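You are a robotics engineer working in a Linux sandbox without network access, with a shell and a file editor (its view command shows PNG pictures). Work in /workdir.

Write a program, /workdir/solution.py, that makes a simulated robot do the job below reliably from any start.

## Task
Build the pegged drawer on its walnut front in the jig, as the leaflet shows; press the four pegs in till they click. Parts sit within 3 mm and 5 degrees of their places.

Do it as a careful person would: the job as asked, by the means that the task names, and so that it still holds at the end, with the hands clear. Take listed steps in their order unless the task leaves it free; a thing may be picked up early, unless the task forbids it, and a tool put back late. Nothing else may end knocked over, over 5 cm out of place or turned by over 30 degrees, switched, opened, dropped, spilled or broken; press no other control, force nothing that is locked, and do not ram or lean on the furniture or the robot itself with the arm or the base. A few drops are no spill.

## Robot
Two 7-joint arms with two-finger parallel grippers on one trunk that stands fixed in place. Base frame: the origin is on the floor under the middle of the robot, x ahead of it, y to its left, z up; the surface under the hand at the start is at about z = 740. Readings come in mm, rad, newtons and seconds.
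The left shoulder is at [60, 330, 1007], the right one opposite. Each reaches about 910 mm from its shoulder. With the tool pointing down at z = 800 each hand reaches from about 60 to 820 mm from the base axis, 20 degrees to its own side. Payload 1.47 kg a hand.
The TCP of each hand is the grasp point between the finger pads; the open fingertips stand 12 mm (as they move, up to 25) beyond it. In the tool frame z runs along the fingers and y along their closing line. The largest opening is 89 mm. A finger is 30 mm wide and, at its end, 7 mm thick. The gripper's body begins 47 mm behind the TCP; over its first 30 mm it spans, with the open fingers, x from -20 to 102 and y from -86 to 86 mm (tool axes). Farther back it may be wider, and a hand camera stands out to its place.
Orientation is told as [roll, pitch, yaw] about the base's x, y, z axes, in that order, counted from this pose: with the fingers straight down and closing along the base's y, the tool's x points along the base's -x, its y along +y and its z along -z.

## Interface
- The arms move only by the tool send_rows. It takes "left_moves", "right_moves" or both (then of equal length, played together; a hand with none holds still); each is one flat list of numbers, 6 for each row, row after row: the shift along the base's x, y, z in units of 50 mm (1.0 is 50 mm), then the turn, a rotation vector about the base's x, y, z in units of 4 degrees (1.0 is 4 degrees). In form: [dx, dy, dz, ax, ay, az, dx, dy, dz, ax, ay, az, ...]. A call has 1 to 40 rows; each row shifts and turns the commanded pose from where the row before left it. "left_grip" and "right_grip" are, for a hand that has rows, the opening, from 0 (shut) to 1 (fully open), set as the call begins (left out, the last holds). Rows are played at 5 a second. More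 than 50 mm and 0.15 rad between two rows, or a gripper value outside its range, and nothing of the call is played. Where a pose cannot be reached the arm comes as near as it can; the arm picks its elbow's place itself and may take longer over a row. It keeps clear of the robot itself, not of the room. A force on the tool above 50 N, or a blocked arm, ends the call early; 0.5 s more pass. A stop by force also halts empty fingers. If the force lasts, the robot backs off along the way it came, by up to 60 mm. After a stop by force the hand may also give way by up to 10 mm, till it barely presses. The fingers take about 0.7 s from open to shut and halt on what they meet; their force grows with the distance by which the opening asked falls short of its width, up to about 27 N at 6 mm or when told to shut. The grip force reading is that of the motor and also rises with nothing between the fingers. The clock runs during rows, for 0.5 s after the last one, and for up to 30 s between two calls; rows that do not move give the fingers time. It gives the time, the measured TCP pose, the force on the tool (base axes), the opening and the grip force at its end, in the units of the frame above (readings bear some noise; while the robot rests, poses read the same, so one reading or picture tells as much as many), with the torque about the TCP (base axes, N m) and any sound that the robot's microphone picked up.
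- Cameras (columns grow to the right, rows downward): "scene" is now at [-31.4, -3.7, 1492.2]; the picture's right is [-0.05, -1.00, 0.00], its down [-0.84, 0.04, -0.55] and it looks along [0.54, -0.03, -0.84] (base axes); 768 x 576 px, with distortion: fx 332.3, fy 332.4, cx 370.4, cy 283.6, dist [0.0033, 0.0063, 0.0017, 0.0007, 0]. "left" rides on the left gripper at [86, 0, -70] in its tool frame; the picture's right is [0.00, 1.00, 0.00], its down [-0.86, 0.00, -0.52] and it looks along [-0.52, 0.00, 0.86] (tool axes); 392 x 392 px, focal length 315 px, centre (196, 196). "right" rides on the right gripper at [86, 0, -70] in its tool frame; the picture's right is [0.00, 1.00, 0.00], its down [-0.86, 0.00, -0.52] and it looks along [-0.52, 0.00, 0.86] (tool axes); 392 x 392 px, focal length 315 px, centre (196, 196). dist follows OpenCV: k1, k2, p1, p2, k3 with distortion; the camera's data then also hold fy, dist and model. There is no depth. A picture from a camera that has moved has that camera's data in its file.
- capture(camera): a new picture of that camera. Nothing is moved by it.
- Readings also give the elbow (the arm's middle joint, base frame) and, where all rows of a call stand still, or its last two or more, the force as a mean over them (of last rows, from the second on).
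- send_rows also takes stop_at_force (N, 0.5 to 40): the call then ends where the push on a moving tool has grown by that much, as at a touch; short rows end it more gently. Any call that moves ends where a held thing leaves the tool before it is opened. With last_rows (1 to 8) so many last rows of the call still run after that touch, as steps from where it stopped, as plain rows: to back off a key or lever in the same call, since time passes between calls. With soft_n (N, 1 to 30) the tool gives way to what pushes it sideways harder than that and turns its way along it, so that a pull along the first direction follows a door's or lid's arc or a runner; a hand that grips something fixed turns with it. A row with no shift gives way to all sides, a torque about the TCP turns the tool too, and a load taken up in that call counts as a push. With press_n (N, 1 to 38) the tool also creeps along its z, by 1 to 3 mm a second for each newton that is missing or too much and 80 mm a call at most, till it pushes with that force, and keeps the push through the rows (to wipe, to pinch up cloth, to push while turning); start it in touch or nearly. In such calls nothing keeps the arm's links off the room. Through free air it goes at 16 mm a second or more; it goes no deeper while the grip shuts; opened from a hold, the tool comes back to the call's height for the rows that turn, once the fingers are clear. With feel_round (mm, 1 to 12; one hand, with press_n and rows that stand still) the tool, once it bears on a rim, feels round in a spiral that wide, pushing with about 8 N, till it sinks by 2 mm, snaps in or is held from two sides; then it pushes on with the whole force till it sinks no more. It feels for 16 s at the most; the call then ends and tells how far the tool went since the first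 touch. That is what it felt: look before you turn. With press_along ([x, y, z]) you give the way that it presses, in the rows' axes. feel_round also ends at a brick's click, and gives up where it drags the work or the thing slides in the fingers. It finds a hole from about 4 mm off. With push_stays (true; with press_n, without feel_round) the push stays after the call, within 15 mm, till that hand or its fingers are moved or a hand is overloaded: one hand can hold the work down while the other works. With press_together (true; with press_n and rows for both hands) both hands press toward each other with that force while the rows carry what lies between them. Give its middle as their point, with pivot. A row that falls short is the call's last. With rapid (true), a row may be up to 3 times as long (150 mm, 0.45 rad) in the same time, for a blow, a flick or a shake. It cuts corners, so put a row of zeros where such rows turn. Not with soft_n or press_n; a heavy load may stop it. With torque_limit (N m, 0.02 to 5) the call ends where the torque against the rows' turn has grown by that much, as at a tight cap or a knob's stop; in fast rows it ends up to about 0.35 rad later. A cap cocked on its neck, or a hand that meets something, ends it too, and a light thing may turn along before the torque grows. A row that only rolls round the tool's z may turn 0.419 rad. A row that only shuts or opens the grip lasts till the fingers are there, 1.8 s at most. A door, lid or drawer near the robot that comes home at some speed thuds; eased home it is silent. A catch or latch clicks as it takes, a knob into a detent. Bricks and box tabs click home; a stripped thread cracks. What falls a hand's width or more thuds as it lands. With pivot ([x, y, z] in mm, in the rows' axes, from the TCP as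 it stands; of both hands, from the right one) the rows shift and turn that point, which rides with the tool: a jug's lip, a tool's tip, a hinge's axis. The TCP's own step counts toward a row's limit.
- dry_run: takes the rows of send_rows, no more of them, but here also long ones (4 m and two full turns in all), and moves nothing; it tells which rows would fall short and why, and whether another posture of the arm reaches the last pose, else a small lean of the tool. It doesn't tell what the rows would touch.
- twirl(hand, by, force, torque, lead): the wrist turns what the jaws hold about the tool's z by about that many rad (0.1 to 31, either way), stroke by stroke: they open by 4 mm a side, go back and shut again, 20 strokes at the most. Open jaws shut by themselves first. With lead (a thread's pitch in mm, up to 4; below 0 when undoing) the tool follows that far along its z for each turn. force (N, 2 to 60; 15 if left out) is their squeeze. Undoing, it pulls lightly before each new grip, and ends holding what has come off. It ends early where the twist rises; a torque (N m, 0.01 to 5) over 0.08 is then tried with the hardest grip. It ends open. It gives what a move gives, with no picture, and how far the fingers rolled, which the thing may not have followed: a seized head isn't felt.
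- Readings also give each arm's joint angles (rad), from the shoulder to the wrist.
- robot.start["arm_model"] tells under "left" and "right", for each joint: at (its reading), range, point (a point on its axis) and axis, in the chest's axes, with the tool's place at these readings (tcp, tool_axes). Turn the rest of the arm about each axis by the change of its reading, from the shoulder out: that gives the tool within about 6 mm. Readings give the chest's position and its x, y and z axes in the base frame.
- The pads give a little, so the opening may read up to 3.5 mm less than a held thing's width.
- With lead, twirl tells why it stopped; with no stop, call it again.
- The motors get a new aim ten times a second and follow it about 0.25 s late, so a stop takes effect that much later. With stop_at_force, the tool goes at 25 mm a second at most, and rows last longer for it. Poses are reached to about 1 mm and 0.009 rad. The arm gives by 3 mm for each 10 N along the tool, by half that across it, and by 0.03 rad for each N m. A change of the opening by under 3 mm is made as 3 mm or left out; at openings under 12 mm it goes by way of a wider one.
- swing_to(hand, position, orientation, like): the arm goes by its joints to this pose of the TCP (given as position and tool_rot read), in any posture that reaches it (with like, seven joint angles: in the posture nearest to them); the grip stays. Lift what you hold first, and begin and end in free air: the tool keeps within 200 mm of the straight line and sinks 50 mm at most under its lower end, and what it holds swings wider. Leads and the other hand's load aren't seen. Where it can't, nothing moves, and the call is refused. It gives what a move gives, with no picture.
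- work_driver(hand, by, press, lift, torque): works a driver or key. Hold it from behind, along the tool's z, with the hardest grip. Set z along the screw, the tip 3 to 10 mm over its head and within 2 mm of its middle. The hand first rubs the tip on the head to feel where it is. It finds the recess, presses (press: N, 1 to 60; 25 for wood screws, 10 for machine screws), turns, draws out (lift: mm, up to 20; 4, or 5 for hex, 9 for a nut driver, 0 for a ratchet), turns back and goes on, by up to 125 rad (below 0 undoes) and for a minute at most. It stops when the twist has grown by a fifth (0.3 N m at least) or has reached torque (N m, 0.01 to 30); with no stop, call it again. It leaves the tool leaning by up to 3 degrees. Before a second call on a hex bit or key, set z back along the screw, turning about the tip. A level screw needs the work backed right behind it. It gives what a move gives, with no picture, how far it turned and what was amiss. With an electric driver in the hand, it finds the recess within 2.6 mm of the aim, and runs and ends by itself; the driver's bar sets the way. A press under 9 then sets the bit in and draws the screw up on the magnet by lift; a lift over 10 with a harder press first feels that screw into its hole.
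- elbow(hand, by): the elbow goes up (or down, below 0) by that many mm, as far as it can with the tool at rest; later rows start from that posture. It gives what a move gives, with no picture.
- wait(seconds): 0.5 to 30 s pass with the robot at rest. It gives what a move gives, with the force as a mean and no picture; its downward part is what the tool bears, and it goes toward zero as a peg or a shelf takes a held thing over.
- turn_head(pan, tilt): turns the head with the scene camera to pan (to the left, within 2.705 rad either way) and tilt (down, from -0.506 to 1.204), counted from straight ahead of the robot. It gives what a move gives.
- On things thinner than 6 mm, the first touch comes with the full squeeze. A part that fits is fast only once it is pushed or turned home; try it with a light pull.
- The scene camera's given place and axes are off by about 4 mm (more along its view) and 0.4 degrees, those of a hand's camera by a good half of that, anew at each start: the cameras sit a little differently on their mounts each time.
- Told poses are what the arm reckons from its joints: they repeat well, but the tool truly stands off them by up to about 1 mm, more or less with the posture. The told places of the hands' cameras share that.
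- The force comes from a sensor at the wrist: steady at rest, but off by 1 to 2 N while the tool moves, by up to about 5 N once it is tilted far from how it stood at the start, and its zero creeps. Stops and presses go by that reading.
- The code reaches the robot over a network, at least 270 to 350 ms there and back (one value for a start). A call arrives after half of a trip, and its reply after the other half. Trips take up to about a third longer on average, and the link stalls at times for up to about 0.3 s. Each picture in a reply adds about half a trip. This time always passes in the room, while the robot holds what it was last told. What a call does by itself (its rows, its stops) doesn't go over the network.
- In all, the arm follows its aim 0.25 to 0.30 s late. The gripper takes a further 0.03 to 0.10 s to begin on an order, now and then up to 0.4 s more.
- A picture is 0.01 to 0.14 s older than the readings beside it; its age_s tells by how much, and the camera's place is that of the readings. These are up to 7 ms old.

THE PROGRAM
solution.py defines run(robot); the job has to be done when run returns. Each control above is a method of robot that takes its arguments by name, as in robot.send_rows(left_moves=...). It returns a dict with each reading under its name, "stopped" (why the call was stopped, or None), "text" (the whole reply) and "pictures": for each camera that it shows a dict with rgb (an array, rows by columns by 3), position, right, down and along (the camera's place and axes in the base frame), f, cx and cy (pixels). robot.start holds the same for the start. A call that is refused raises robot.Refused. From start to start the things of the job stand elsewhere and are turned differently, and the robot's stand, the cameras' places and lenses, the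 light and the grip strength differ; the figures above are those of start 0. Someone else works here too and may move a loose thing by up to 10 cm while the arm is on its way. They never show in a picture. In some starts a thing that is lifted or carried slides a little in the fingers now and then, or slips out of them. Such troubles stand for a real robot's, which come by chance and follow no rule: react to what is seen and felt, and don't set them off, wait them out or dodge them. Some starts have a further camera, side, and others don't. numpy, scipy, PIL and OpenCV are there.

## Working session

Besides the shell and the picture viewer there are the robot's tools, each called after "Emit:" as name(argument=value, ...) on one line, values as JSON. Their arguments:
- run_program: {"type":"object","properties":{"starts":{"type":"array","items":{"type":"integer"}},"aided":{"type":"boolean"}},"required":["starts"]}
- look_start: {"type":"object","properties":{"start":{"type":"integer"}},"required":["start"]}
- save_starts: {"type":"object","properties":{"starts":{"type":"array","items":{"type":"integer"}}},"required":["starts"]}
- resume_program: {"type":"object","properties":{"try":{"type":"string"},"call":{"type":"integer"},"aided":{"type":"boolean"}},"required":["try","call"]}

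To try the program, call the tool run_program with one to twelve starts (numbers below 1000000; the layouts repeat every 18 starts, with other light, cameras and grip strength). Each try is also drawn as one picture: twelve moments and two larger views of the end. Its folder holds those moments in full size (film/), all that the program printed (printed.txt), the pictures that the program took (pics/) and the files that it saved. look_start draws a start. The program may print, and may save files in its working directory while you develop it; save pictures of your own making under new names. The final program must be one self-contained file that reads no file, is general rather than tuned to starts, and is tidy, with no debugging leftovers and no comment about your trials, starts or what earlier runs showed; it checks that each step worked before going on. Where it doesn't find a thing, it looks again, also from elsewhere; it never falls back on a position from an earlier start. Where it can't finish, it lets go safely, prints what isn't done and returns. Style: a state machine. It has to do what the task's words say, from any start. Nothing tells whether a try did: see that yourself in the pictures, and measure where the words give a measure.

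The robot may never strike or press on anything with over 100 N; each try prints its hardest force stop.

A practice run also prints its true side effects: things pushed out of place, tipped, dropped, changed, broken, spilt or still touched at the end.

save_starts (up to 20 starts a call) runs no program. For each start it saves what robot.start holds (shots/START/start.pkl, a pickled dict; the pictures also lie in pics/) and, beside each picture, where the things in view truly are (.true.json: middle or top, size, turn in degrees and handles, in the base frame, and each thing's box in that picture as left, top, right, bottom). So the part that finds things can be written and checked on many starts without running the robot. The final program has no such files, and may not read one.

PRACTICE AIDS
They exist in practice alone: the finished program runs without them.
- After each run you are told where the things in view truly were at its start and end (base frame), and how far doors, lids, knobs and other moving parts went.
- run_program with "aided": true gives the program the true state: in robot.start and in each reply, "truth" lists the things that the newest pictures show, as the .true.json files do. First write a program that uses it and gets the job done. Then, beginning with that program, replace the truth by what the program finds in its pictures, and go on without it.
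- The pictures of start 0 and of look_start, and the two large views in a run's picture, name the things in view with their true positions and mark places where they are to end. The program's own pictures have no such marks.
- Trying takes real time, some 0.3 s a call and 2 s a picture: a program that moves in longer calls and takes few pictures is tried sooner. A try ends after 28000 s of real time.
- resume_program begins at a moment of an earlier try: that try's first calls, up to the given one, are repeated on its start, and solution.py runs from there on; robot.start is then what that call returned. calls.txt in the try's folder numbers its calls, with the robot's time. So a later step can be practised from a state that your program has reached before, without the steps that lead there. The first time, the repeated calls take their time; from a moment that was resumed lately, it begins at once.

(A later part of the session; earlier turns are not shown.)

```bash
cd /workdir; cat src/a_geometry.py src/b_vision.py
```

```text
"""Build the pegged drawer on its front in the jig.

The parts are found in the head camera's picture and then measured by fitting their edges in the
pictures of the hand cameras. While one hand seats a part, the other one watches the joint.
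Lengths are in mm and forces in N; angles are in degrees unless a name says rad.
"""
import enum
import functools
import itertools

import cv2
import numpy as np
from scipy.optimize import least_squares
from scipy.spatial import cKDTree
from scipy.spatial.transform import Rotation

X, Y, Z = np.eye(3)
TABLE = 740.0


class Trouble(Exception):
    """A step did not work as planned."""


# ---------------------------------------------------------------- geometry

def norm(vector):
    return np.linalg.norm(vector, axis=-1)


def unit(vector):
    return vector / np.maximum(norm(vector), 1e-9)[..., None]


def turn(vector):
    """The rotation matrix of a rotation vector in degrees."""
    return Rotation.from_rotvec(np.radians(vector)).as_matrix()


def turn_of(matrix):
    return np.degrees(Rotation.from_matrix(matrix).as_rotvec())


def turn_between(a, b):
    """The shortest rotation vector that takes direction a to direction b."""
    axis = np.cross(a, b)
    return unit(axis) * np.degrees(np.arctan2(norm(axis), np.dot(a, b)))


def angle_between(a, b):
    return np.degrees(np.arctan2(norm(np.cross(a, b)), np.dot(a, b)))


def heading(vector):
    return np.degrees(np.arctan2(vector[1], vector[0]))


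def level(angle):
    """The level direction with that heading."""
    return turn(angle * Z) @ X


def raised_direction(azimuth, elevation):
    return turn(azimuth * Z) @ turn(-elevation * Y) @ X


def wrap(angle):
    return (angle + 180) % 360 - 180


def span(half, step):
    count = int(round(half / step))
    return np.arange(-count, count + 1) * step


class Pose:
    """A rigid placement with origin p and axes R. Calling it places points; adding shifts it."""

    def __init__(self, p=(0, 0, 0), R=None):
        self.p = np.array(p, float)
        self.R = np.eye(3) if R is None else np.array(R, float)

    def __call__(self, points):
        return np.asarray(points, float) @ self.R.T + self.p

    def __matmul__(self, other):
        return Pose(self(other.p), self.R @ other.R)

    def __add__(self, shift):
        return Pose(self.p + shift, self.R)

    def __sub__(self, shift):
        return Pose(self.p - shift, self.R)

    def local(self, points):
        return (np.asarray(points, float) - self.p) @ self.R

    def inverse(self):
        return Pose(-self.p @ self.R, self.R.T)

    def turned(self, vector, about=None):
        about = self.p if about is None else about
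        R = turn(vector)
        return Pose(about + R @ (self.p - about), R @ self.R)

    def stepped(self, step, frame):
        """This pose after a shift and turn (six numbers) along and about the axes of frame."""
        return self.turned(frame.R @ step[3:], frame.p) + frame.R @ step[:3]

    def way_to(self, other):
        return other.p - self.p, turn_of(other.R @ self.R.T)

    def near(self, other, shift, angle):
        way = self.way_to(other)
        return bool(norm(way[0]) <= shift and norm(way[1]) <= angle)

    def blend(self, other, share):
        shift, rotation = self.way_to(other)
        return self.turned(share * rotation) + share * shift


def placed(point, yaw=0.0):
    return Pose(point, turn(yaw * Z))


def lattice(low, high, step):
    """Points on the faces of a box, at most step apart."""
    marks = [np.linspace(a, b, int(np.ceil((b - a) / step)) + 1) for a, b in zip(low, high)]
    points = np.stack(np.meshgrid(*marks), -1).reshape(-1, 3)
    return points[((points == low) | (points == high)).any(1)]


def circle(centre, radius):
    """Points and tangents of a level circle."""
    angles = np.linspace(0, 2 * np.pi, int(5 * radius), endpoint=False)
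    out = np.stack([np.cos(angles), np.sin(angles), 0 * angles], 1)
    return centre + radius * out, np.cross(Z, out)


class Block:
    """A box (x0, x1, y0, y1, z0, z1) with disjoint boxes cut from it and holes (x, y, z, radius).

    Edges where the function vague is true are not looked for in pictures.
    """

    def __init__(self, box, cuts=(), holes=(), vague=None, colour=None):
        self.vague, self.colour = vague, colour
        self.boxes = np.array([box, *cuts], float).reshape(-1, 3, 2)
        self.low, self.high = self.boxes[0].T
        self.holes = np.array(holes, float).reshape(-1, 4)
        self.sampled = None

    def solid(self, points):
        within = ((points[..., None, :] > self.boxes[..., 0]) & (points[..., None, :] < self.boxes[..., 1])).all(-1)
        return within[..., 0] & ~within[..., 1:].any(-1)

    def edges(self, eye):
        """Points and tangents along the sharp edges."""
        if self.sampled is None:
            marks = [np.unique(self.boxes[:, k]) for k in range(3)]
            pieces = [circle(hole[:3], hole[3]) for hole in self.holes]
            for k in range(3):
                along, first, second = np.roll(np.eye(3), -k, 0)
                steps = np.arange(self.low[k] + 0.53, self.high[k], 1.0)[:, None] * along
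                for a, b in itertools.product(marks[(k + 1) % 3], marks[(k + 2) % 3]):
                    points = steps + a * first + b * second
                    filled = sum(self.solid(points + 0.01 * (i * first + j * second)).astype(int)
                                 for i in (-1, 1) for j in (-1, 1))
                    points = points[filled % 2 == 1]
                    pieces.append((points, 0 * points + along))
            points, tangents = (np.vstack(piece) for piece in zip(*pieces))
            sharp = ~self.vague(*points.T) if self.vague else slice(None)
            self.sampled = points[sharp], tangents[sharp]
        return self.sampled

    def skin(self, step):
        return lattice(self.low, self.high, step)

    def passage(self, points, eye):
        """How far the sight line from each point to the eye runs through the material."""
        rays = eye - points
        rays = np.where(abs(rays) < 1e-9, 1e-9, rays)
        cross = (self.boxes[None] - points[:, None, :, None]) / rays[:, None, :, None]
        inside = (cross.max(3).min(2).clip(0, 1) - cross.min(3).max(2).clip(0, 1)).clip(0)
        return (inside[:, 0] - inside[:, 1:].sum(1)) * norm(rays)

    def distance(self, points):
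        out = np.maximum(self.low - points, points - self.high)
        return norm(out.clip(0)) + out.max(-1).clip(None, 0)


class Turned:
    """A solid of revolution about z, given by the (z, radius) corners of its profile."""

    def __init__(self, profile, rims, colour):
        self.colour = colour
        self.heights, self.radii = np.array(profile, float).T
        self.low = np.array([-self.radii.max(), -self.radii.max(), self.heights[0]])
        self.high = np.array([self.radii.max(), self.radii.max(), self.heights[-1]])
        self.rims = [circle(self.heights[i] * Z, self.radii[i]) for i in rims]

    def radius(self, height):
        return np.interp(height, self.heights, self.radii, left=0, right=0)

    def solid(self, points):
        return norm(points[..., :2]) < self.radius(points[..., 2])

    def edges(self, eye):
        """Points and tangents along the rims and along the outline as the eye sees it."""
        heights = np.arange(self.low[2] + 0.5, self.high[2], 1.0)
        heights = heights[abs(self.radius(heights + 0.4) - self.radius(heights - 0.4)) < 0.1]
        across = self.radius(heights)[:, None] * unit(np.cross(Z, eye))
        pieces = self.rims + [(heights[:, None] * Z + way * across, 0 * across + Z) for way in (-1, 1)]
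        return tuple(np.vstack(piece) for piece in zip(*pieces))

    def skin(self, step):
        heights = np.linspace(self.low[2], self.high[2], int((self.high[2] - self.low[2]) / step) + 2)
        return np.vstack([heights[:, None] * Z + self.radius(heights)[:, None] * level(way) for way in range(0, 360, 45)])

    def passage(self, points, eye):
        rays = unit(eye - points)
        reach = norm(self.high - self.low) / 2
        nearest = (((self.low + self.high) / 2 - points) * rays).sum(1)
        steps = nearest[:, None] + span(reach, 0.5)
        trail = points[:, None] + steps[..., None] * rays[:, None]
        return 0.5 * ((norm(trail[..., :2]) < self.radius(trail[..., 2]) - 0.1) & (steps > 0)).sum(1)

    def distance(self, points):
        height = points[..., 2].clip(self.low[2], self.high[2])
        out, beyond = norm(points[..., :2]) - self.radius(height), abs(points[..., 2] - height)
        return np.where(beyond > 0, np.hypot(out.clip(0), beyond), out)


class Body:
    """A shape at a pose."""

    def __init__(self, name, shape, pose=None):
        self.name, self.shape, self.pose = name, shape, pose
        self.rest = None    # the pose at which it was seen to stand for good

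    def middle(self):
        return self.pose((self.shape.low + self.shape.high) / 2)

    def corners(self):
        return self.pose(list(itertools.product(*zip(self.shape.low, self.shape.high))))

    def skin(self):
        return self.pose(self.shape.skin(self.size() / 14))

    def size(self):
        return norm(self.shape.high - self.shape.low)

    def long_axis(self):
        return int(np.argmax(self.shape.high - self.shape.low))

    def upright(self):
        return self.pose.R[2, 2] > 0.95

    def distance(self, points):
        return self.shape.distance(self.pose.local(points))


# ---------------------------------------------------------------- the drawer's parts
# Each part's axes are those of the finished drawer: x toward the grooves, y along the front, z up.

PITCH = 107.5               # from the drawer's middle to the middle of a side
HOUSING_DEPTH = 9.0
SHOULDER = 161.0            # the height of a side under the back
PEG_LENGTH, PEG_SHANK = 38.0, 28.0
PEG_SLOPE = 6.0             # of a peg that lies on the table
PEG_ROWS = (-15.0, 13.5)    # the pegs' places along x, from the middle of the front

FRONT = Block((-42, 42, -125, 125, -18, 0),
              [(-28.4, 38.4, way * PITCH - 7.9, way * PITCH + 7.9, -HOUSING_DEPTH, 0) for way in (-1, 1)]
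              + [(26.1, 31.9, 7.9 - PITCH, PITCH - 7.9, -6, 0)], [(-12, 0, 0, 12)], lambda x, y, z: z < -9.5, 'walnut')
SIDES = {way: Block((-33, 33, -7.5, 7.5, 0, 171),
                    [(-33, 21, -7.5, 7.5, SHOULDER, 171), (21, 27, *sorted((-7.5 * way, -1.5 * way)), 0, 171)],
                    [(row - 5, 0, SHOULDER, 4.3) for row in PEG_ROWS], colour='maple') for way in (1, -1)}
BACK = Block((-29, 29, -122, 122, -15, 0),
             [(-25.6, 29, way * PITCH - 8.1, way * PITCH + 8.1, -15, -10) for way in (-1, 1)],
             [(row + 3, way * PITCH, z, 4.3) for row in PEG_ROWS for way in (-1, 1) for z in (0, -10)], colour='maple')
BOTTOM = Block((-2.5, 2.5, -105.5, 105.5, -89, 89), vague=lambda x, y, z: (abs(y) > 100) & (z < -83), colour='maple')
PEG = Turned([(0, 3), (1.5, 4), (PEG_SHANK, 4), (PEG_SHANK + 0.01, 6.5), (37, 6.5), (PEG_LENGTH, 5.5)],
             rims=(0, 3, 5), colour='walnut')

# The fixtures have their origins on the table. The leaflet's origin is the middle of its foot.
JIG = Block((-66, 66, -155, 155, 0, 12), colour='maple')
JIG_BARS = [Block((-62, 62, -90, 90, 12, 24), colour='grey'), Block((-30, 30, -145, 145, 12, 24), colour='grey')]
SIDE_STAND = Block((-59, 47, -61.5, 61.5, 0, 30), colour='grey')
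BOTTOM_STAND = Block((-24, 24, -120, 120, 0, 30), colour='grey')
RACK_HOLES = (-54, -18, 18, 54)
RACK = Block((-20, 20, -75.5, 75.5, 0, 24), holes=[(0, y, 24, 4.3) for y in RACK_HOLES], colour='grey')
LEAFLET = Block((0, 4, -210, 210, 0, 306))
RAIL = Block((-4, 30, -700, 700, 0, 110))
LEAFLET_PROP = Block((110, 193, -210, 210, 0, 190))


# ---------------------------------------------------------------- pictures

GAMMA = 2.2     # the light at a pixel is its value to this power


class View:
    """A picture with its camera, which truly stands a small step (slack) off its told pose."""

    def __init__(self, picture, mount=None, screens=()):
        axes = Rotation.from_matrix(np.array([picture['right'], picture['down'], picture['along']]).T).as_matrix()
        self.place(Pose(picture['position'], axes) @ (mount or Pose()))
        self.focal = np.array([picture['f'], picture.get('fy', picture['f'])])
        self.centre = np.array([picture['cx'], picture['cy']]) - 0.5
        self.screens = list(screens)
        image = np.ascontiguousarray(picture['rgb'])
        if picture.get('dist') is not None:
            lens = np.array([[self.focal[0], 0, self.centre[0]], [0, self.focal[1], self.centre[1]], [0, 0, 1]])
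            image = cv2.undistort(image, lens, np.array(picture['dist'], float))
        self.image = image.astype(np.float32)
        self.size = np.array(image.shape[1::-1])
        self.slopes, self.colours = {}, None

    def place(self, told, slack=np.zeros(6)):
        self.told, self.slack, self.pose = told, np.array(slack), told.stepped(slack, told)

    def project(self, points):
        local = self.pose.local(points)
        return self.centre + self.focal * local[..., :2] / np.maximum(local[..., 2:], 1)

    def ray(self, pixels):
        flat = (np.asarray(pixels, float) - self.centre) / self.focal
        return unit(np.concatenate([flat, np.ones_like(flat[..., :1])], -1)) @ self.pose.R.T

    def land(self, pixels, height):
        """Where the pixels' rays meet that height."""
        rays = self.ray(pixels)
        return self.pose.p + rays * (height - self.pose.p[2]) / rays[..., 2:]

    def frames(self, points, margin=3):
        pixels = self.project(points)
        return ((pixels > margin) & (pixels < self.size - 1 - margin)).all(-1) & (self.pose.local(points)[..., 2] > 20)

    def shows(self, points, bodies):
        """Which points lie in the picture with none of the bodies or grippers before them."""
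        shown = self.frames(points)
        shown[shown] = in_sight(points[shown], self.pose.p, [*bodies, *self.screens])
        return shown

    def contrast(self, pixels, normals, blur):
        """How sharply the light changes at the pixels along the normals. In light, unlike in pixel values, blur shifts no edge."""
        if blur not in self.slopes:
            smooth = cv2.GaussianBlur(self.image ** GAMMA / GAMMA, (0, 0), blur)
            self.slopes[blur] = [cv2.Scharr(smooth, -1, *way, scale=np.hypot(blur, 0.7) / 32) for way in ((1, 0), (0, 1))]
        across, down = (sample(slope, pixels, cv2.INTER_CUBIC) for slope in self.slopes[blur])
        return norm(across * normals[..., :1] + down * normals[..., 1:])

    def grain(self, pixels):
        """The least contrast that counts as an edge at these pixels."""
        brightness = sample(self.image, pixels).mean(-1) + 5
        return 0.2 * np.sqrt(brightness + 5) * brightness ** (GAMMA - 1)


def in_sight(points, eye, bodies):
    """Which points have none of the bodies between them and the eye."""
    free = np.ones(len(points), bool)
    if len(points):
        centre = points.mean(0)
        line, spread = np.linspace(centre, eye, 12), norm(points - centre).max() + norm(eye - centre) / 22
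        for body in bodies:
            if body.distance(line).min() < spread:
                free[free] = body.shape.passage(body.pose.local(points[free]), body.pose.local(eye)) < 0.6
    return free


def sample(image, pixels, method=cv2.INTER_LINEAR, outside=0.0):
    flat = np.asarray(pixels, np.float32).reshape(-1, 2)
    padded = np.resize(flat, (len(flat) // 1024 + 1, 1024, 2))
    values = cv2.remap(image, padded, None, method, borderValue=outside)
    return values.reshape(-1, *image.shape[2:])[:len(flat)].reshape(*pixels.shape[:-1], *image.shape[2:])


def picture_normals(view, points, tangents):
    along = view.project(points + 0.5 * tangents) - view.project(points - 0.5 * tangents)
    return unit(along)[..., ::-1] * (-1, 1), norm(along)


def outline(view, body, others=(), spacing=2.5):
    """Points and tangents of the body's edges that the view shows, clear of one another."""
    points, tangents = body.shape.edges(body.pose.local(view.pose.p))
    points, tangents = body.pose(points), tangents @ body.pose.R.T
    shown = view.shows(points, [body] + [other for other in others if other is not body])
    points, tangents = points[shown], tangents[shown]
    if len(points) < 2:
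        return points, tangents
    pixels = view.project(points)
    normals, _ = picture_normals(view, points, tangents)
    keep = np.ones(len(points), bool)
    i, j = cKDTree(pixels).query_pairs(2.2, output_type='ndarray').T
    crowded = abs(((pixels[i] - pixels[j]) * normals[i]).sum(1)) > 0.7
    keep[i[crowded]] = keep[j[crowded]] = False
    _, first = np.unique(np.floor(pixels[keep] / spacing), axis=0, return_index=True)
    return points[keep][first], tangents[keep][first]


def edge_offsets(view, points, tangents, reach):
    """For each point, the normal in the picture and how far along it the best edge lies (nan: none)."""
    normals, _ = picture_normals(view, points, tangents)
    steps = span(reach + 0.5, 0.5)
    trail = view.project(points)[:, None] + steps[:, None] * normals[:, None]
    sideways = normals[:, None, ::-1] * (1, -1)
    profile = sum(view.contrast(trail + k * sideways, normals[:, None], 0.7) for k in (-1, 0, 1)) / 3
    before, here, after = profile[:, :-2], profile[:, 1:-1], profile[:, 2:]
    sharpness = here / view.grain(trail[:, 1:-1])
    merit = np.sqrt(sharpness) * np.exp(-(steps[1:-1] / reach) ** 2) * ((here >= before) & (here > after) & (sharpness > 1))
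    best = np.arange(len(points)), merit.argmax(1)
    bend = np.minimum(before[best] - 2 * here[best] + after[best], -1e-9)
    offsets = steps[1:-1][best[1]] + 0.25 * (before[best] - after[best]) / bend
    return normals, np.where(merit[best] > 0, offsets, np.nan), sharpness[best]


def agreement(views, body, others=()):
    """The share of the body's visible edges that the pictures confirm, and the number of points tried."""
    offsets = np.concatenate([edge_offsets(view, *outline(view, body, others), 1.5)[1] for view in views])
    return (np.mean(abs(offsets) < 0.8) if len(offsets) else 0.0), len(offsets)


def support(views, body, others=()):
    """Evidence for the body's pose: sharp edges where they should be count for it, and missing ones against it."""
    total = 0.0
    for view in views:
        _, offsets, contrast = edge_offsets(view, *outline(view, body, others), 1.5)
        total += np.sum((abs(offsets) < 0.8) * contrast / (contrast + 4) - 0.3)
    return total


def search(views, bodies, others, frame, ranges, doubt=np.zeros(6)):
    """Move the bodies together to the best of a grid of poses, by their edges and colours.

    ranges gives (half width, step) for some of the six axes of frame; doubt is what a unit of each costs, as a share of the score.
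    """
    if not ranges:
        return
    steps = np.zeros((1, 6))
    for axis, (half, step) in ranges.items():
        steps = (steps[:, None] + span(half, step)[:, None] * np.eye(6)[axis]).reshape(-1, 6)
    turns = turn(steps[:, 3:] @ frame.R.T)
    score, scenery = np.zeros(len(steps)), [*bodies, *(other for other in others if other not in bodies)]
    for view, body in itertools.product(views, bodies):
        points, tangents = outline(view, body, scenery)
        if not len(points):
            continue
        weight, thinned = len(points), slice(None, None, len(points) // 250 + 1)
        normals, _ = picture_normals(view, points[thinned], tangents[thinned])
        inner = patches(view, body, scenery) if body.shape.colour else points[:0]
        points = np.vstack([points[thinned], inner[::len(inner) // 150 + 1]])
        tint = likeness(view, body.shape.colour) if len(inner) else None
        for chunk in np.array_split(np.arange(len(steps)), len(steps) // 1000 + 1):
            moved = (points - frame.p) @ turns[chunk].transpose(0, 2, 1) + frame(steps[chunk, :3])[:, None]
            on_edges, on_faces = np.split(view.project(moved), [len(normals)], axis=1)
            contrast = view.contrast(on_edges, normals, 1.2) / view.grain(on_edges)
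            score[chunk] += weight * (contrast / (contrast + 4)).mean(1)
            if len(inner):
                score[chunk] += weight * COLOUR_WEIGHT * sample(tint, on_faces).mean(1)
    best = steps[(score - score.max() * (abs(steps) @ doubt)).argmax()]
    for body in bodies:
        body.pose = body.pose.stepped(best, frame)


COLOUR_WEIGHT, EDGE_WEIGHT = 0.4, 0.6
POSTURE_PLAY = np.array([0.7, 0.7, 0.7, 0.12, 0.12, 0.12])
MOUNT_PLAY = np.array([3, 3, 3, 0.4, 0.4, 0.4])


def adjust(views, freedom, others=(), reaches=(4, 3, 2, 1.5, 1.5), mount_play=MOUNT_PLAY * 1e-3, focus=None):
    """Fit bodies and cameras to the edges in the pictures; returns the shift common to the cameras.

    freedom maps each body to a frame and to how far it may be off along and about that frame's axes.
    Edges near the point focus count most.
    """
    bodies = list(freedom)
    scenery = bodies + [other for other in others if other not in freedom]
    play = np.concatenate([freedom[body][1] for body in bodies] + [POSTURE_PLAY] * len(views) + [mount_play])
    state = np.zeros(len(play))
    parts = state.reshape(-1, 6)
    parts[len(bodies):-1] = [view.slack for view in views]
    starts = [body.pose for body in bodies] + [view.told for view in views]

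    def leverage(pull, points, frame):
        return np.hstack([pull @ frame.R, np.radians(np.cross(points - frame.p, pull)) @ frame.R])

    @functools.lru_cache
    def edges(view, body, place):
        """The visible edges in the body's axes, found anew only when it has moved to another place."""
        points, tangents = outline(view, body, scenery)
        return body.pose.local(points), tangents @ body.pose.R

    for reach in reaches:
        rows, offsets, weights = [np.zeros((0, len(play)))], [[]], [[]]
        for (v, view), (b, body) in itertools.product(enumerate(views, len(bodies)), enumerate(bodies)):
            points, tangents = edges(view, body, tuple(np.round(parts[b] / 1.5)))
            points, tangents = body.pose(points), tangents @ body.pose.R.T
            normals, offset, contrast = edge_offsets(view, points, tangents, reach)
            found = ~np.isnan(offset)
            points, normals = points[found], normals[found]
            pull = np.stack([((view.project(points + 0.5 * axis) - view.project(points - 0.5 * axis)) * normals).sum(1)
                             for axis in (X, Y, Z)], 1)
            row = np.zeros((len(points), len(parts), 6))
            frame = freedom[body][0]
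            row[:, b] = leverage(pull, points, frame + frame.R @ parts[b, :3])
            row[:, v] = row[:, -1] = -leverage(pull, points, view.pose)
            rows.append(row.reshape(len(points), len(play)))
            offsets.append(offset[found])
            nearness = 1.0 if focus is None else 0.25 + 3 / (1 + (norm(points - focus) / 40) ** 2)
            weights.append(nearness * contrast[found] / (contrast[found] + 3))
        rows, offsets, weights = np.vstack(rows), np.concatenate(offsets), np.concatenate(weights)
        change = np.zeros(len(play))
        for tolerance in reach * np.array([0.6, 0.4, 0.3, 0.25]):
            weighted = rows.T * (EDGE_WEIGHT * weights / (1 + ((offsets - rows @ change) / tolerance) ** 2))
            change = np.linalg.solve(weighted @ rows + np.diag(play ** -2), weighted @ offsets - state / play ** 2)
        state += change
        for k, body in enumerate(bodies):
            body.pose = starts[k].stepped(parts[k], freedom[body][0])
        for k, view in enumerate(views, len(bodies)):
            view.place(starts[k].stepped(parts[-1], starts[k]), parts[k])
    return Pose(parts[-1, :3], turn(parts[-1, 3:]))


def calibrate(views, front, others=()):
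    """Fit the front, and how the camera sits on its mount, to views of the front from several sides."""
    corners = front.corners()
    marks, frame = front.pose.local(corners), front.pose
    told, seen = [view.told for view in views], []
    for view in views:
        front.pose = frame
        search([view], [front], others, frame, {0: (25, 1.5), 1: (25, 1.5), 5: (3, 1.5)})
        search([view], [front], others, front.pose, {0: (4, 0.8), 1: (4, 0.8), 2: (6, 1.5), 5: (1.5, 0.5)})
        adjust([view], {front: (front.pose, np.array([3, 3, 3, 0.3, 0.3, 1]))}, others, (3, 2, 1.5))
        seen.append(view.project(front.pose(marks)))
    play = np.concatenate([(20, 20, 1, 0.05, 0.05, 3), MOUNT_PLAY])

    def misses(state):
        front.pose = frame.stepped(state[:6], frame)
        for view, pose in zip(views, told):
            view.place(pose.stepped(state[6:], pose))
        return np.concatenate([state / play] + [(view.project(front.pose(marks)) - pixels).ravel()
                                                for view, pixels in zip(views, seen)])

    state = least_squares(misses, np.zeros(12), loss='soft_l1').x
    misses(state)
    rest = adjust(views, {front: (front.pose, play[:6])}, others, (3, 2, 1.5, 1.5), MOUNT_PLAY)
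    return Pose(state[6:9], turn(state[9:])) @ rest


# ---------------------------------------------------------------- the gripper's outline

FINGER = 30.0   # a finger's width


def fingertip(width):
    """How far the fingertips stand beyond the TCP at that opening."""
    return np.interp(width, (0, 27, 45, 58, 71, 80, 89), (25, 24.3, 22.8, 21, 18, 15.3, 12))


def gripper_boxes(width):
    """Boxes in the tool frame that cover the gripper, the camera's housing last."""
    tip, half = fingertip(width), width / 2
    finger = [(7, tip - 10, tip), (8, tip - 18, tip - 10), (13, tip - 38, tip - 18)]
    boxes = [(-FINGER / 2, FINGER / 2, *sorted((way * half, way * (half + y))), z0, z1) for y, z0, z1 in finger for way in (-1, 1)]
    for way in (-1, 1):
        boxes.append((-20, 20, *sorted((way * (half + 2), way * (half + 26))), tip - 62, tip - 38))
        boxes.append((-23, 23, *sorted((way * 15, way * max(half + 42, 62))), -85, tip - 62))
    return boxes + [(-58, -40, -21, 21, -125, -76), (-40, 40, -58, 58, -160, -75), (40, 106, -24, 24, -125, -47)]
```

```bash
cd /workdir; cat src/c_finding.py
```

```text
# ---------------------------------------------------------------- finding things by colour

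# log(red / green) and log(blue / green), each less that of the table's green mat
COLOURS = {'mat': (0, 0), 'grey': (0.2, 0.13), 'maple': (0.32, -0.11), 'walnut': (0.55, -0.11), 'red': (1.2, 0)}
UNSEEN = 0.5


def colour_maps(view):
    """For each colour, how well each pixel matches it, from 0 to 1."""
    if view.colours is None:
        red, green, blue = np.log(cv2.GaussianBlur(view.image, (0, 0), 0.7) + 4).transpose(2, 0, 1)
        tones = np.stack([red - green, blue - green, green], -1)
        lit = tones[(green > 3.9) & (green < 5.4)]
        greenness = -np.maximum(lit[:, 0], lit[:, 1]) - lit[:, :2].mean(1)
        mat = np.median(lit[greenness > 0.75 * np.percentile(greenness, 96)], axis=0)
        tones -= mat
        misses = {name: norm(tones[..., :2] - colour) for name, colour in COLOURS.items()}
        darkness = np.clip(-tones[..., 2] / 0.6, 0, 1) * (tones[..., 1] > -0.1)
        misses['maple'] += 0.12 * darkness
        weights = {name: np.exp(-miss / 0.03) for name, miss in misses.items()}
        bright = np.clip((tones[..., 2] + 2.3) / 0.6, 0, 1)
        weights['walnut'] *= ~grown((misses['red'] < 0.4) & (red > 4.2), 4)
        total = sum(weights.values()) + np.exp(-0.25 / 0.03)
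        weights['peg'] = weights['walnut'] + 0.8 * weights['maple'] + 0.6 * weights['grey']     # from afar a peg's colour blurs
        view.colours = {name: np.float32(bright * weight / total) for name, weight in weights.items()}
        overexposed = red > np.log(250)     # there only the blue tells wood from grey
        view.colours['grey'][overexposed] = tones[overexposed, 1] > 0
        view.colours['maple'][overexposed] = np.where(tones[overexposed, 1] < 0.05, 1, UNSEEN)
        view.colours['walnut'][overexposed] = view.colours['mat'][overexposed] = 0
    return view.colours


def likeness(view, colour):
    """For each pixel, from 1 where it has the colour to -1 where it has another; 0 where that is not clear."""
    maps = colour_maps(view)
    return np.clip(2 * maps[colour] - sum(maps[name] for name in COLOURS), -1, 1) * (view.image[..., 1] < 250)


def patches(view, body, others=()):
    """Points spread over the faces of the body that the view shows, a little in from its outline."""
    shape = body.shape
    surface, middle = shape.skin(body.size() / 22), (shape.low + shape.high) / 2
    inner = middle + (surface - middle) * (1 - 3.5 / (shape.high - shape.low))
    shown = view.shows(body.pose(surface), [body, *(other for other in others if other is not body)])
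    return body.pose(inner[shown & shape.solid(inner)])


def colouring(views, body, others=()):
    """The shares of the body's visible faces that have its colour in the pictures, and that have another one."""
    found = np.concatenate([sample(likeness(view, body.shape.colour), view.project(patches(view, body, others))) for view in views])
    return (np.mean(found > 0.3), np.mean(found < -0.3)) if len(found) else (0.0, 0.0)


def silhouette(view, body):
    """The pixels that the box round a body takes up."""
    mask = np.zeros(view.image.shape[:2], np.uint8)
    points = body.pose(lattice(body.shape.low, body.shape.high, 40))
    points = points[view.pose.local(points)[:, 2] > 15]
    if len(points) > 2:
        cv2.fillConvexPoly(mask, cv2.convexHull(np.int32(view.project(points).round())), 1)
    return mask > 0


def grown(mask, pixels):
    return cv2.dilate(np.uint8(mask), np.ones((2 * pixels + 1,) * 2)) > 0


def table_extent(view):
    """The least and the greatest x and y of the mat."""
    mat = cv2.morphologyEx(np.uint8(colour_maps(view)['mat'] > 0.9), cv2.MORPH_OPEN, np.ones((5, 5)))
    _, labels, stats, _ = cv2.connectedComponentsWithStats(mat)
    rows, columns = np.nonzero(labels == 1 + stats[1:, cv2.CC_STAT_AREA].argmax())
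    return np.percentile(view.land(np.stack([columns, rows], 1), TABLE)[:, :2], (0.05, 99.95), axis=0)


def grid(low, high, step):
    """Places on the table between two corners."""
    return np.stack(np.meshgrid(*(np.arange(a, b, step) for a, b in zip(low[:2], high[:2])), TABLE), -1).reshape(-1, 3)


def spot(view, pieces, yaws, spots, known=(), rim=9.0):
    """The best pose on the table for a thing made of (shape, pose, colour) pieces, and its score from 0 to 1.

    The score tells how well the pieces have their colours, and the table round the first piece has the mat's.
    """
    hidden = grown(np.any([silhouette(view, body) for body in [*known, *view.screens]], axis=0), 1)
    maps = {name: np.where(hidden, np.float32(UNSEEN), image) for name, image in colour_maps(view).items()}
    samples = []
    for shape, pose, colour in pieces:
        points, middle = shape.skin(norm(shape.high - shape.low) / 14), (shape.low + shape.high) / 2
        samples.append((pose(points), pose(middle + (points - middle) * (1 - 3 / (shape.high - shape.low))), colour))
    surface, core, colour = samples[0]
    low, high = surface.min(0), surface.max(0)
    ring = lattice(low - rim, high + rim, norm(high - low) / 14)
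    ring = ring[(ring[:, 2] == low[2] - rim) & ((ring[:, :2] <= low[:2] - rim) | (ring[:, :2] >= high[:2] + rim)).any(1)]
    samples.append((ring * (1, 1, 0), ring * (1, 1, 0), 'mat'))
    probes = [(0, 0, high[2])] + [0.35 * (high - low)[:2].max() * level(way) + high[2] * Z for way in range(0, 360, 15)]
    spots = spots[view.frames(spots, -60)]
    spots = spots[sample(maps[colour] * ~hidden, view.project(spots[:, None] + probes)).max(1, initial=0) > 0.5]
    best = None, 0.0
    tiles = np.round(spots[:, :2] / 150)
    for tile, yaw in itertools.product(np.unique(tiles, axis=0), yaws):
        here = spots[(tiles == tile).all(1)]
        frame = placed(here.mean(0), yaw)
        eye = frame.local(view.pose.p)
        shares = {}
        for surface, inner, colour in samples:
            seen = np.all([shape.passage(pose.local(surface), pose.local(eye)) < 1 for shape, pose, _ in pieces], axis=0)
            if seen.any():
                points = here[:, None] + inner[seen][::seen.sum() // 60 + 1] @ frame.R.T
                shares.setdefault(colour, []).append(sample(maps[colour], view.project(points), outside=UNSEEN).mean(1))
        scores = np.prod([np.mean(share, axis=0) for share in shares.values()], axis=0) ** (1 / len(shares))
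        here, scores = here[scores > max(best[1], 0.4)], scores[scores > max(best[1], 0.4)]
        for body in known if len(here) else ():
            scores *= body.distance(here[:, None] + core @ frame.R.T).min(1) > -6
        if scores.max(initial=0) > best[1]:
            best = placed(here[scores.argmax()], yaw), scores.max()
    return best


SIDE_SLOTS = {way: Pose((0, 35 * way, 6)) for way in (1, -1)}
RACK_SLOTS = [Pose((0, y, 4)) for y in RACK_HOLES]
BOTTOM_SLOT = Pose((0, 0, 95))
LEAFLET_LEAN = Pose(R=turn(30 * Y))
LOOKS = {
    'jig': [(JIG, Pose(), 'maple'), (FRONT, Pose(30 * Z), 'walnut')] + [(bar, Pose(), 'grey') for bar in JIG_BARS],
    'bottom stand': [(BOTTOM_STAND, Pose(), 'grey'), (BOTTOM, BOTTOM_SLOT, 'maple')],
    'side stand': [(SIDE_STAND, Pose(), 'grey')] + [(SIDES[way], slot, 'maple') for way, slot in SIDE_SLOTS.items()],
    'leaflet': [(LEAFLET, LEAFLET_LEAN, 'grey')],
    'rack': [(RACK, Pose(), 'grey')] + [(PEG, slot, 'peg') for slot in RACK_SLOTS],
}


def crossing(shape, eye, rays):
    """How far from the eye the rays enter and leave the box round a shape."""
    rays = np.where(abs(rays) < 1e-9, 1e-9, rays)
    ends = (shape.low - eye) / rays, (shape.high - eye) / rays
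    return np.minimum(*ends).max(-1), np.maximum(*ends).min(-1)


class Strays:
    """The pixels of a view that have a colour which none of the known bodies accounts for."""

    def __init__(self, view, colour, known):
        self.view, self.tint = view, likeness(view, colour)
        rays, bodies, maps = view.ray(np.indices(view.size).T), [*known, *view.screens], colour_maps(view)
        self.depth, owners = np.full(self.tint.shape, 5000, np.float32), np.full(self.tint.shape, -1)
        for k, body in enumerate(bodies):
            area = silhouette(view, body)
            enter, leave = crossing(body.shape, body.pose.local(view.pose.p), rays[area] @ body.pose.R)
            first = (enter < leave) & (enter < self.depth[area])
            area[area] = first
            self.depth[area], owners[area] = enter[first], k
        stray = (maps[colour] > 0.5) & (owners >= 0)
        for k, body in enumerate(bodies):
            if body.shape.colour in (colour, None):
                stray &= ~grown(owners == k, 4)
            else:
                stray &= (owners != k) | (maps[body.shape.colour] < 0.5)
        note('mask', self, stray)
        self.rays, self.ends = rays[stray], view.pose.p + rays[stray] * self.depth[stray, None]
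        self.labels = cv2.connectedComponents(np.uint8(grown(stray, 1)))[1][stray]
        self.areas = np.bincount(self.labels, self.depth[stray] ** 2 / view.focal.prod())

    def blobs(self, shape):
        """The places of the patches that are large enough to be a part of that shape, the largest first."""
        least = 0.1 * np.sort(shape.high - shape.low)[1:].prod()
        return [self.ends[self.labels == k].mean(0) for k in np.argsort(-self.areas) if self.areas[k] > least]

    def toward(self, point, radius):
        """Some rays of the larger patches that pass within the radius of a point."""
        near = norm(np.cross(self.rays, point - self.view.pose.p)) < radius
        areas = self.areas[self.labels] * near
        rays = self.rays[areas > 0.15 * areas.max(initial=0)]
        return rays[::len(rays) // 100 + 1]


def cover(seen, shape, point, known):
    """The pose of a shape near a point that best covers the stray pixels of several views, and no others."""
    middle, size = (shape.low + shape.high) / 2, norm(shape.high - shape.low)
    core = (shape.skin(size / 10) - middle) * (1 - 2 / (shape.high - shape.low))
    bundles = [strays.toward(point, 0.7 * size + 15) for strays in seen]
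    neighbours = [body for body in known if body.distance(point) < size + 20]

    def misfit(places, turns):
        points = places[:, None] + core @ turns.transpose(0, 2, 1)
        gaps = np.min([body.distance(points) for body in neighbours], axis=0)
        cost = 2 * np.mean(gaps < -1.5, axis=1) + 0.02 * gaps.min(1).clip(0) + 0.3 * places[:, 2] / size
        for strays, rays in zip(seen, bundles):
            eye, pixels = strays.view.pose.p, strays.view.project(points)
            shown = norm(points - eye) < sample(strays.depth, pixels) + 3
            if size * strays.view.focal[0] > 30 * norm(point - eye):
                cost += 2 * np.mean(shown * -sample(strays.tint, pixels).clip(None, 0), axis=1)
            if len(rays):
                enter, leave = crossing(shape, (eye - places)[:, None] @ turns + middle, rays @ turns)
                cost += 1.5 * (1 - np.exp(10 * (leave - enter).clip(None, 0) / size).mean(1))
        return cost

    chance = np.random.default_rng(0)
    places, turns = point + chance.normal(0, size / 4, (3000, 3)), Rotation.random(3000, chance).as_matrix()
    for count, spread in zip(np.geomspace(60, 2, 30).astype(int), np.geomspace(0.3, 0.01, 30)):
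        costs = misfit(places, turns).reshape(-1, 12)
        best = (12 * np.arange(len(costs)) + costs.argmin(1))[costs.min(1).argsort()[:count]]
        steps = chance.normal(0, spread, (len(best), 12, 6)) * chance.random((len(best), 12, 6)) * (np.arange(12) > 0)[:, None]
        places = (places[best, None] + steps[..., :3] * size / 2).reshape(-1, 3)
        turns = np.repeat(turns[best], 12, axis=0) @ turn(steps[..., 3:].reshape(-1, 3) * 120)
    return Pose(places[0], turns[0]) @ Pose(-middle)


def rested(part):
    """The part's pose, turned the shortest way so that it lies or stands on the table."""
    R = part.pose.R
    axis = 2 if part.shape is PEG else abs(R[2]).argmax()
    wanted = np.sign(R[2, axis]) * Z
    if part.shape is PEG and abs(R[2, 2]) < 0.7:
        wanted = raised_direction(heading(R[:, 2]), PEG_SLOPE)
    pose = part.pose.turned(turn_between(R[:, axis], wanted), part.middle())
    return pose + (TABLE - pose(part.shape.skin(4))[:, 2].min()) * Z


def tipped(part, vector):
    """The pose of a lying part when it is turned up on one of its lower edges, by a rotation vector in its own axes."""
    turned = Body(part.name, part.shape, part.pose @ Pose(R=turn(vector)))
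    lowest = turned.corners()[:, 2].argmin()
    return turned.pose + (part.corners()[lowest] - turned.corners()[lowest])


def flips(part):
    """The poses in which the part takes up about the same room, but looks different."""
    axes = part.pose.R.T[:{PEG: 1, BOTTOM: 0}.get(part.shape, 3)]
    return [part.pose] + [part.pose.turned(180 * axis, part.middle()) for axis in axes]
```

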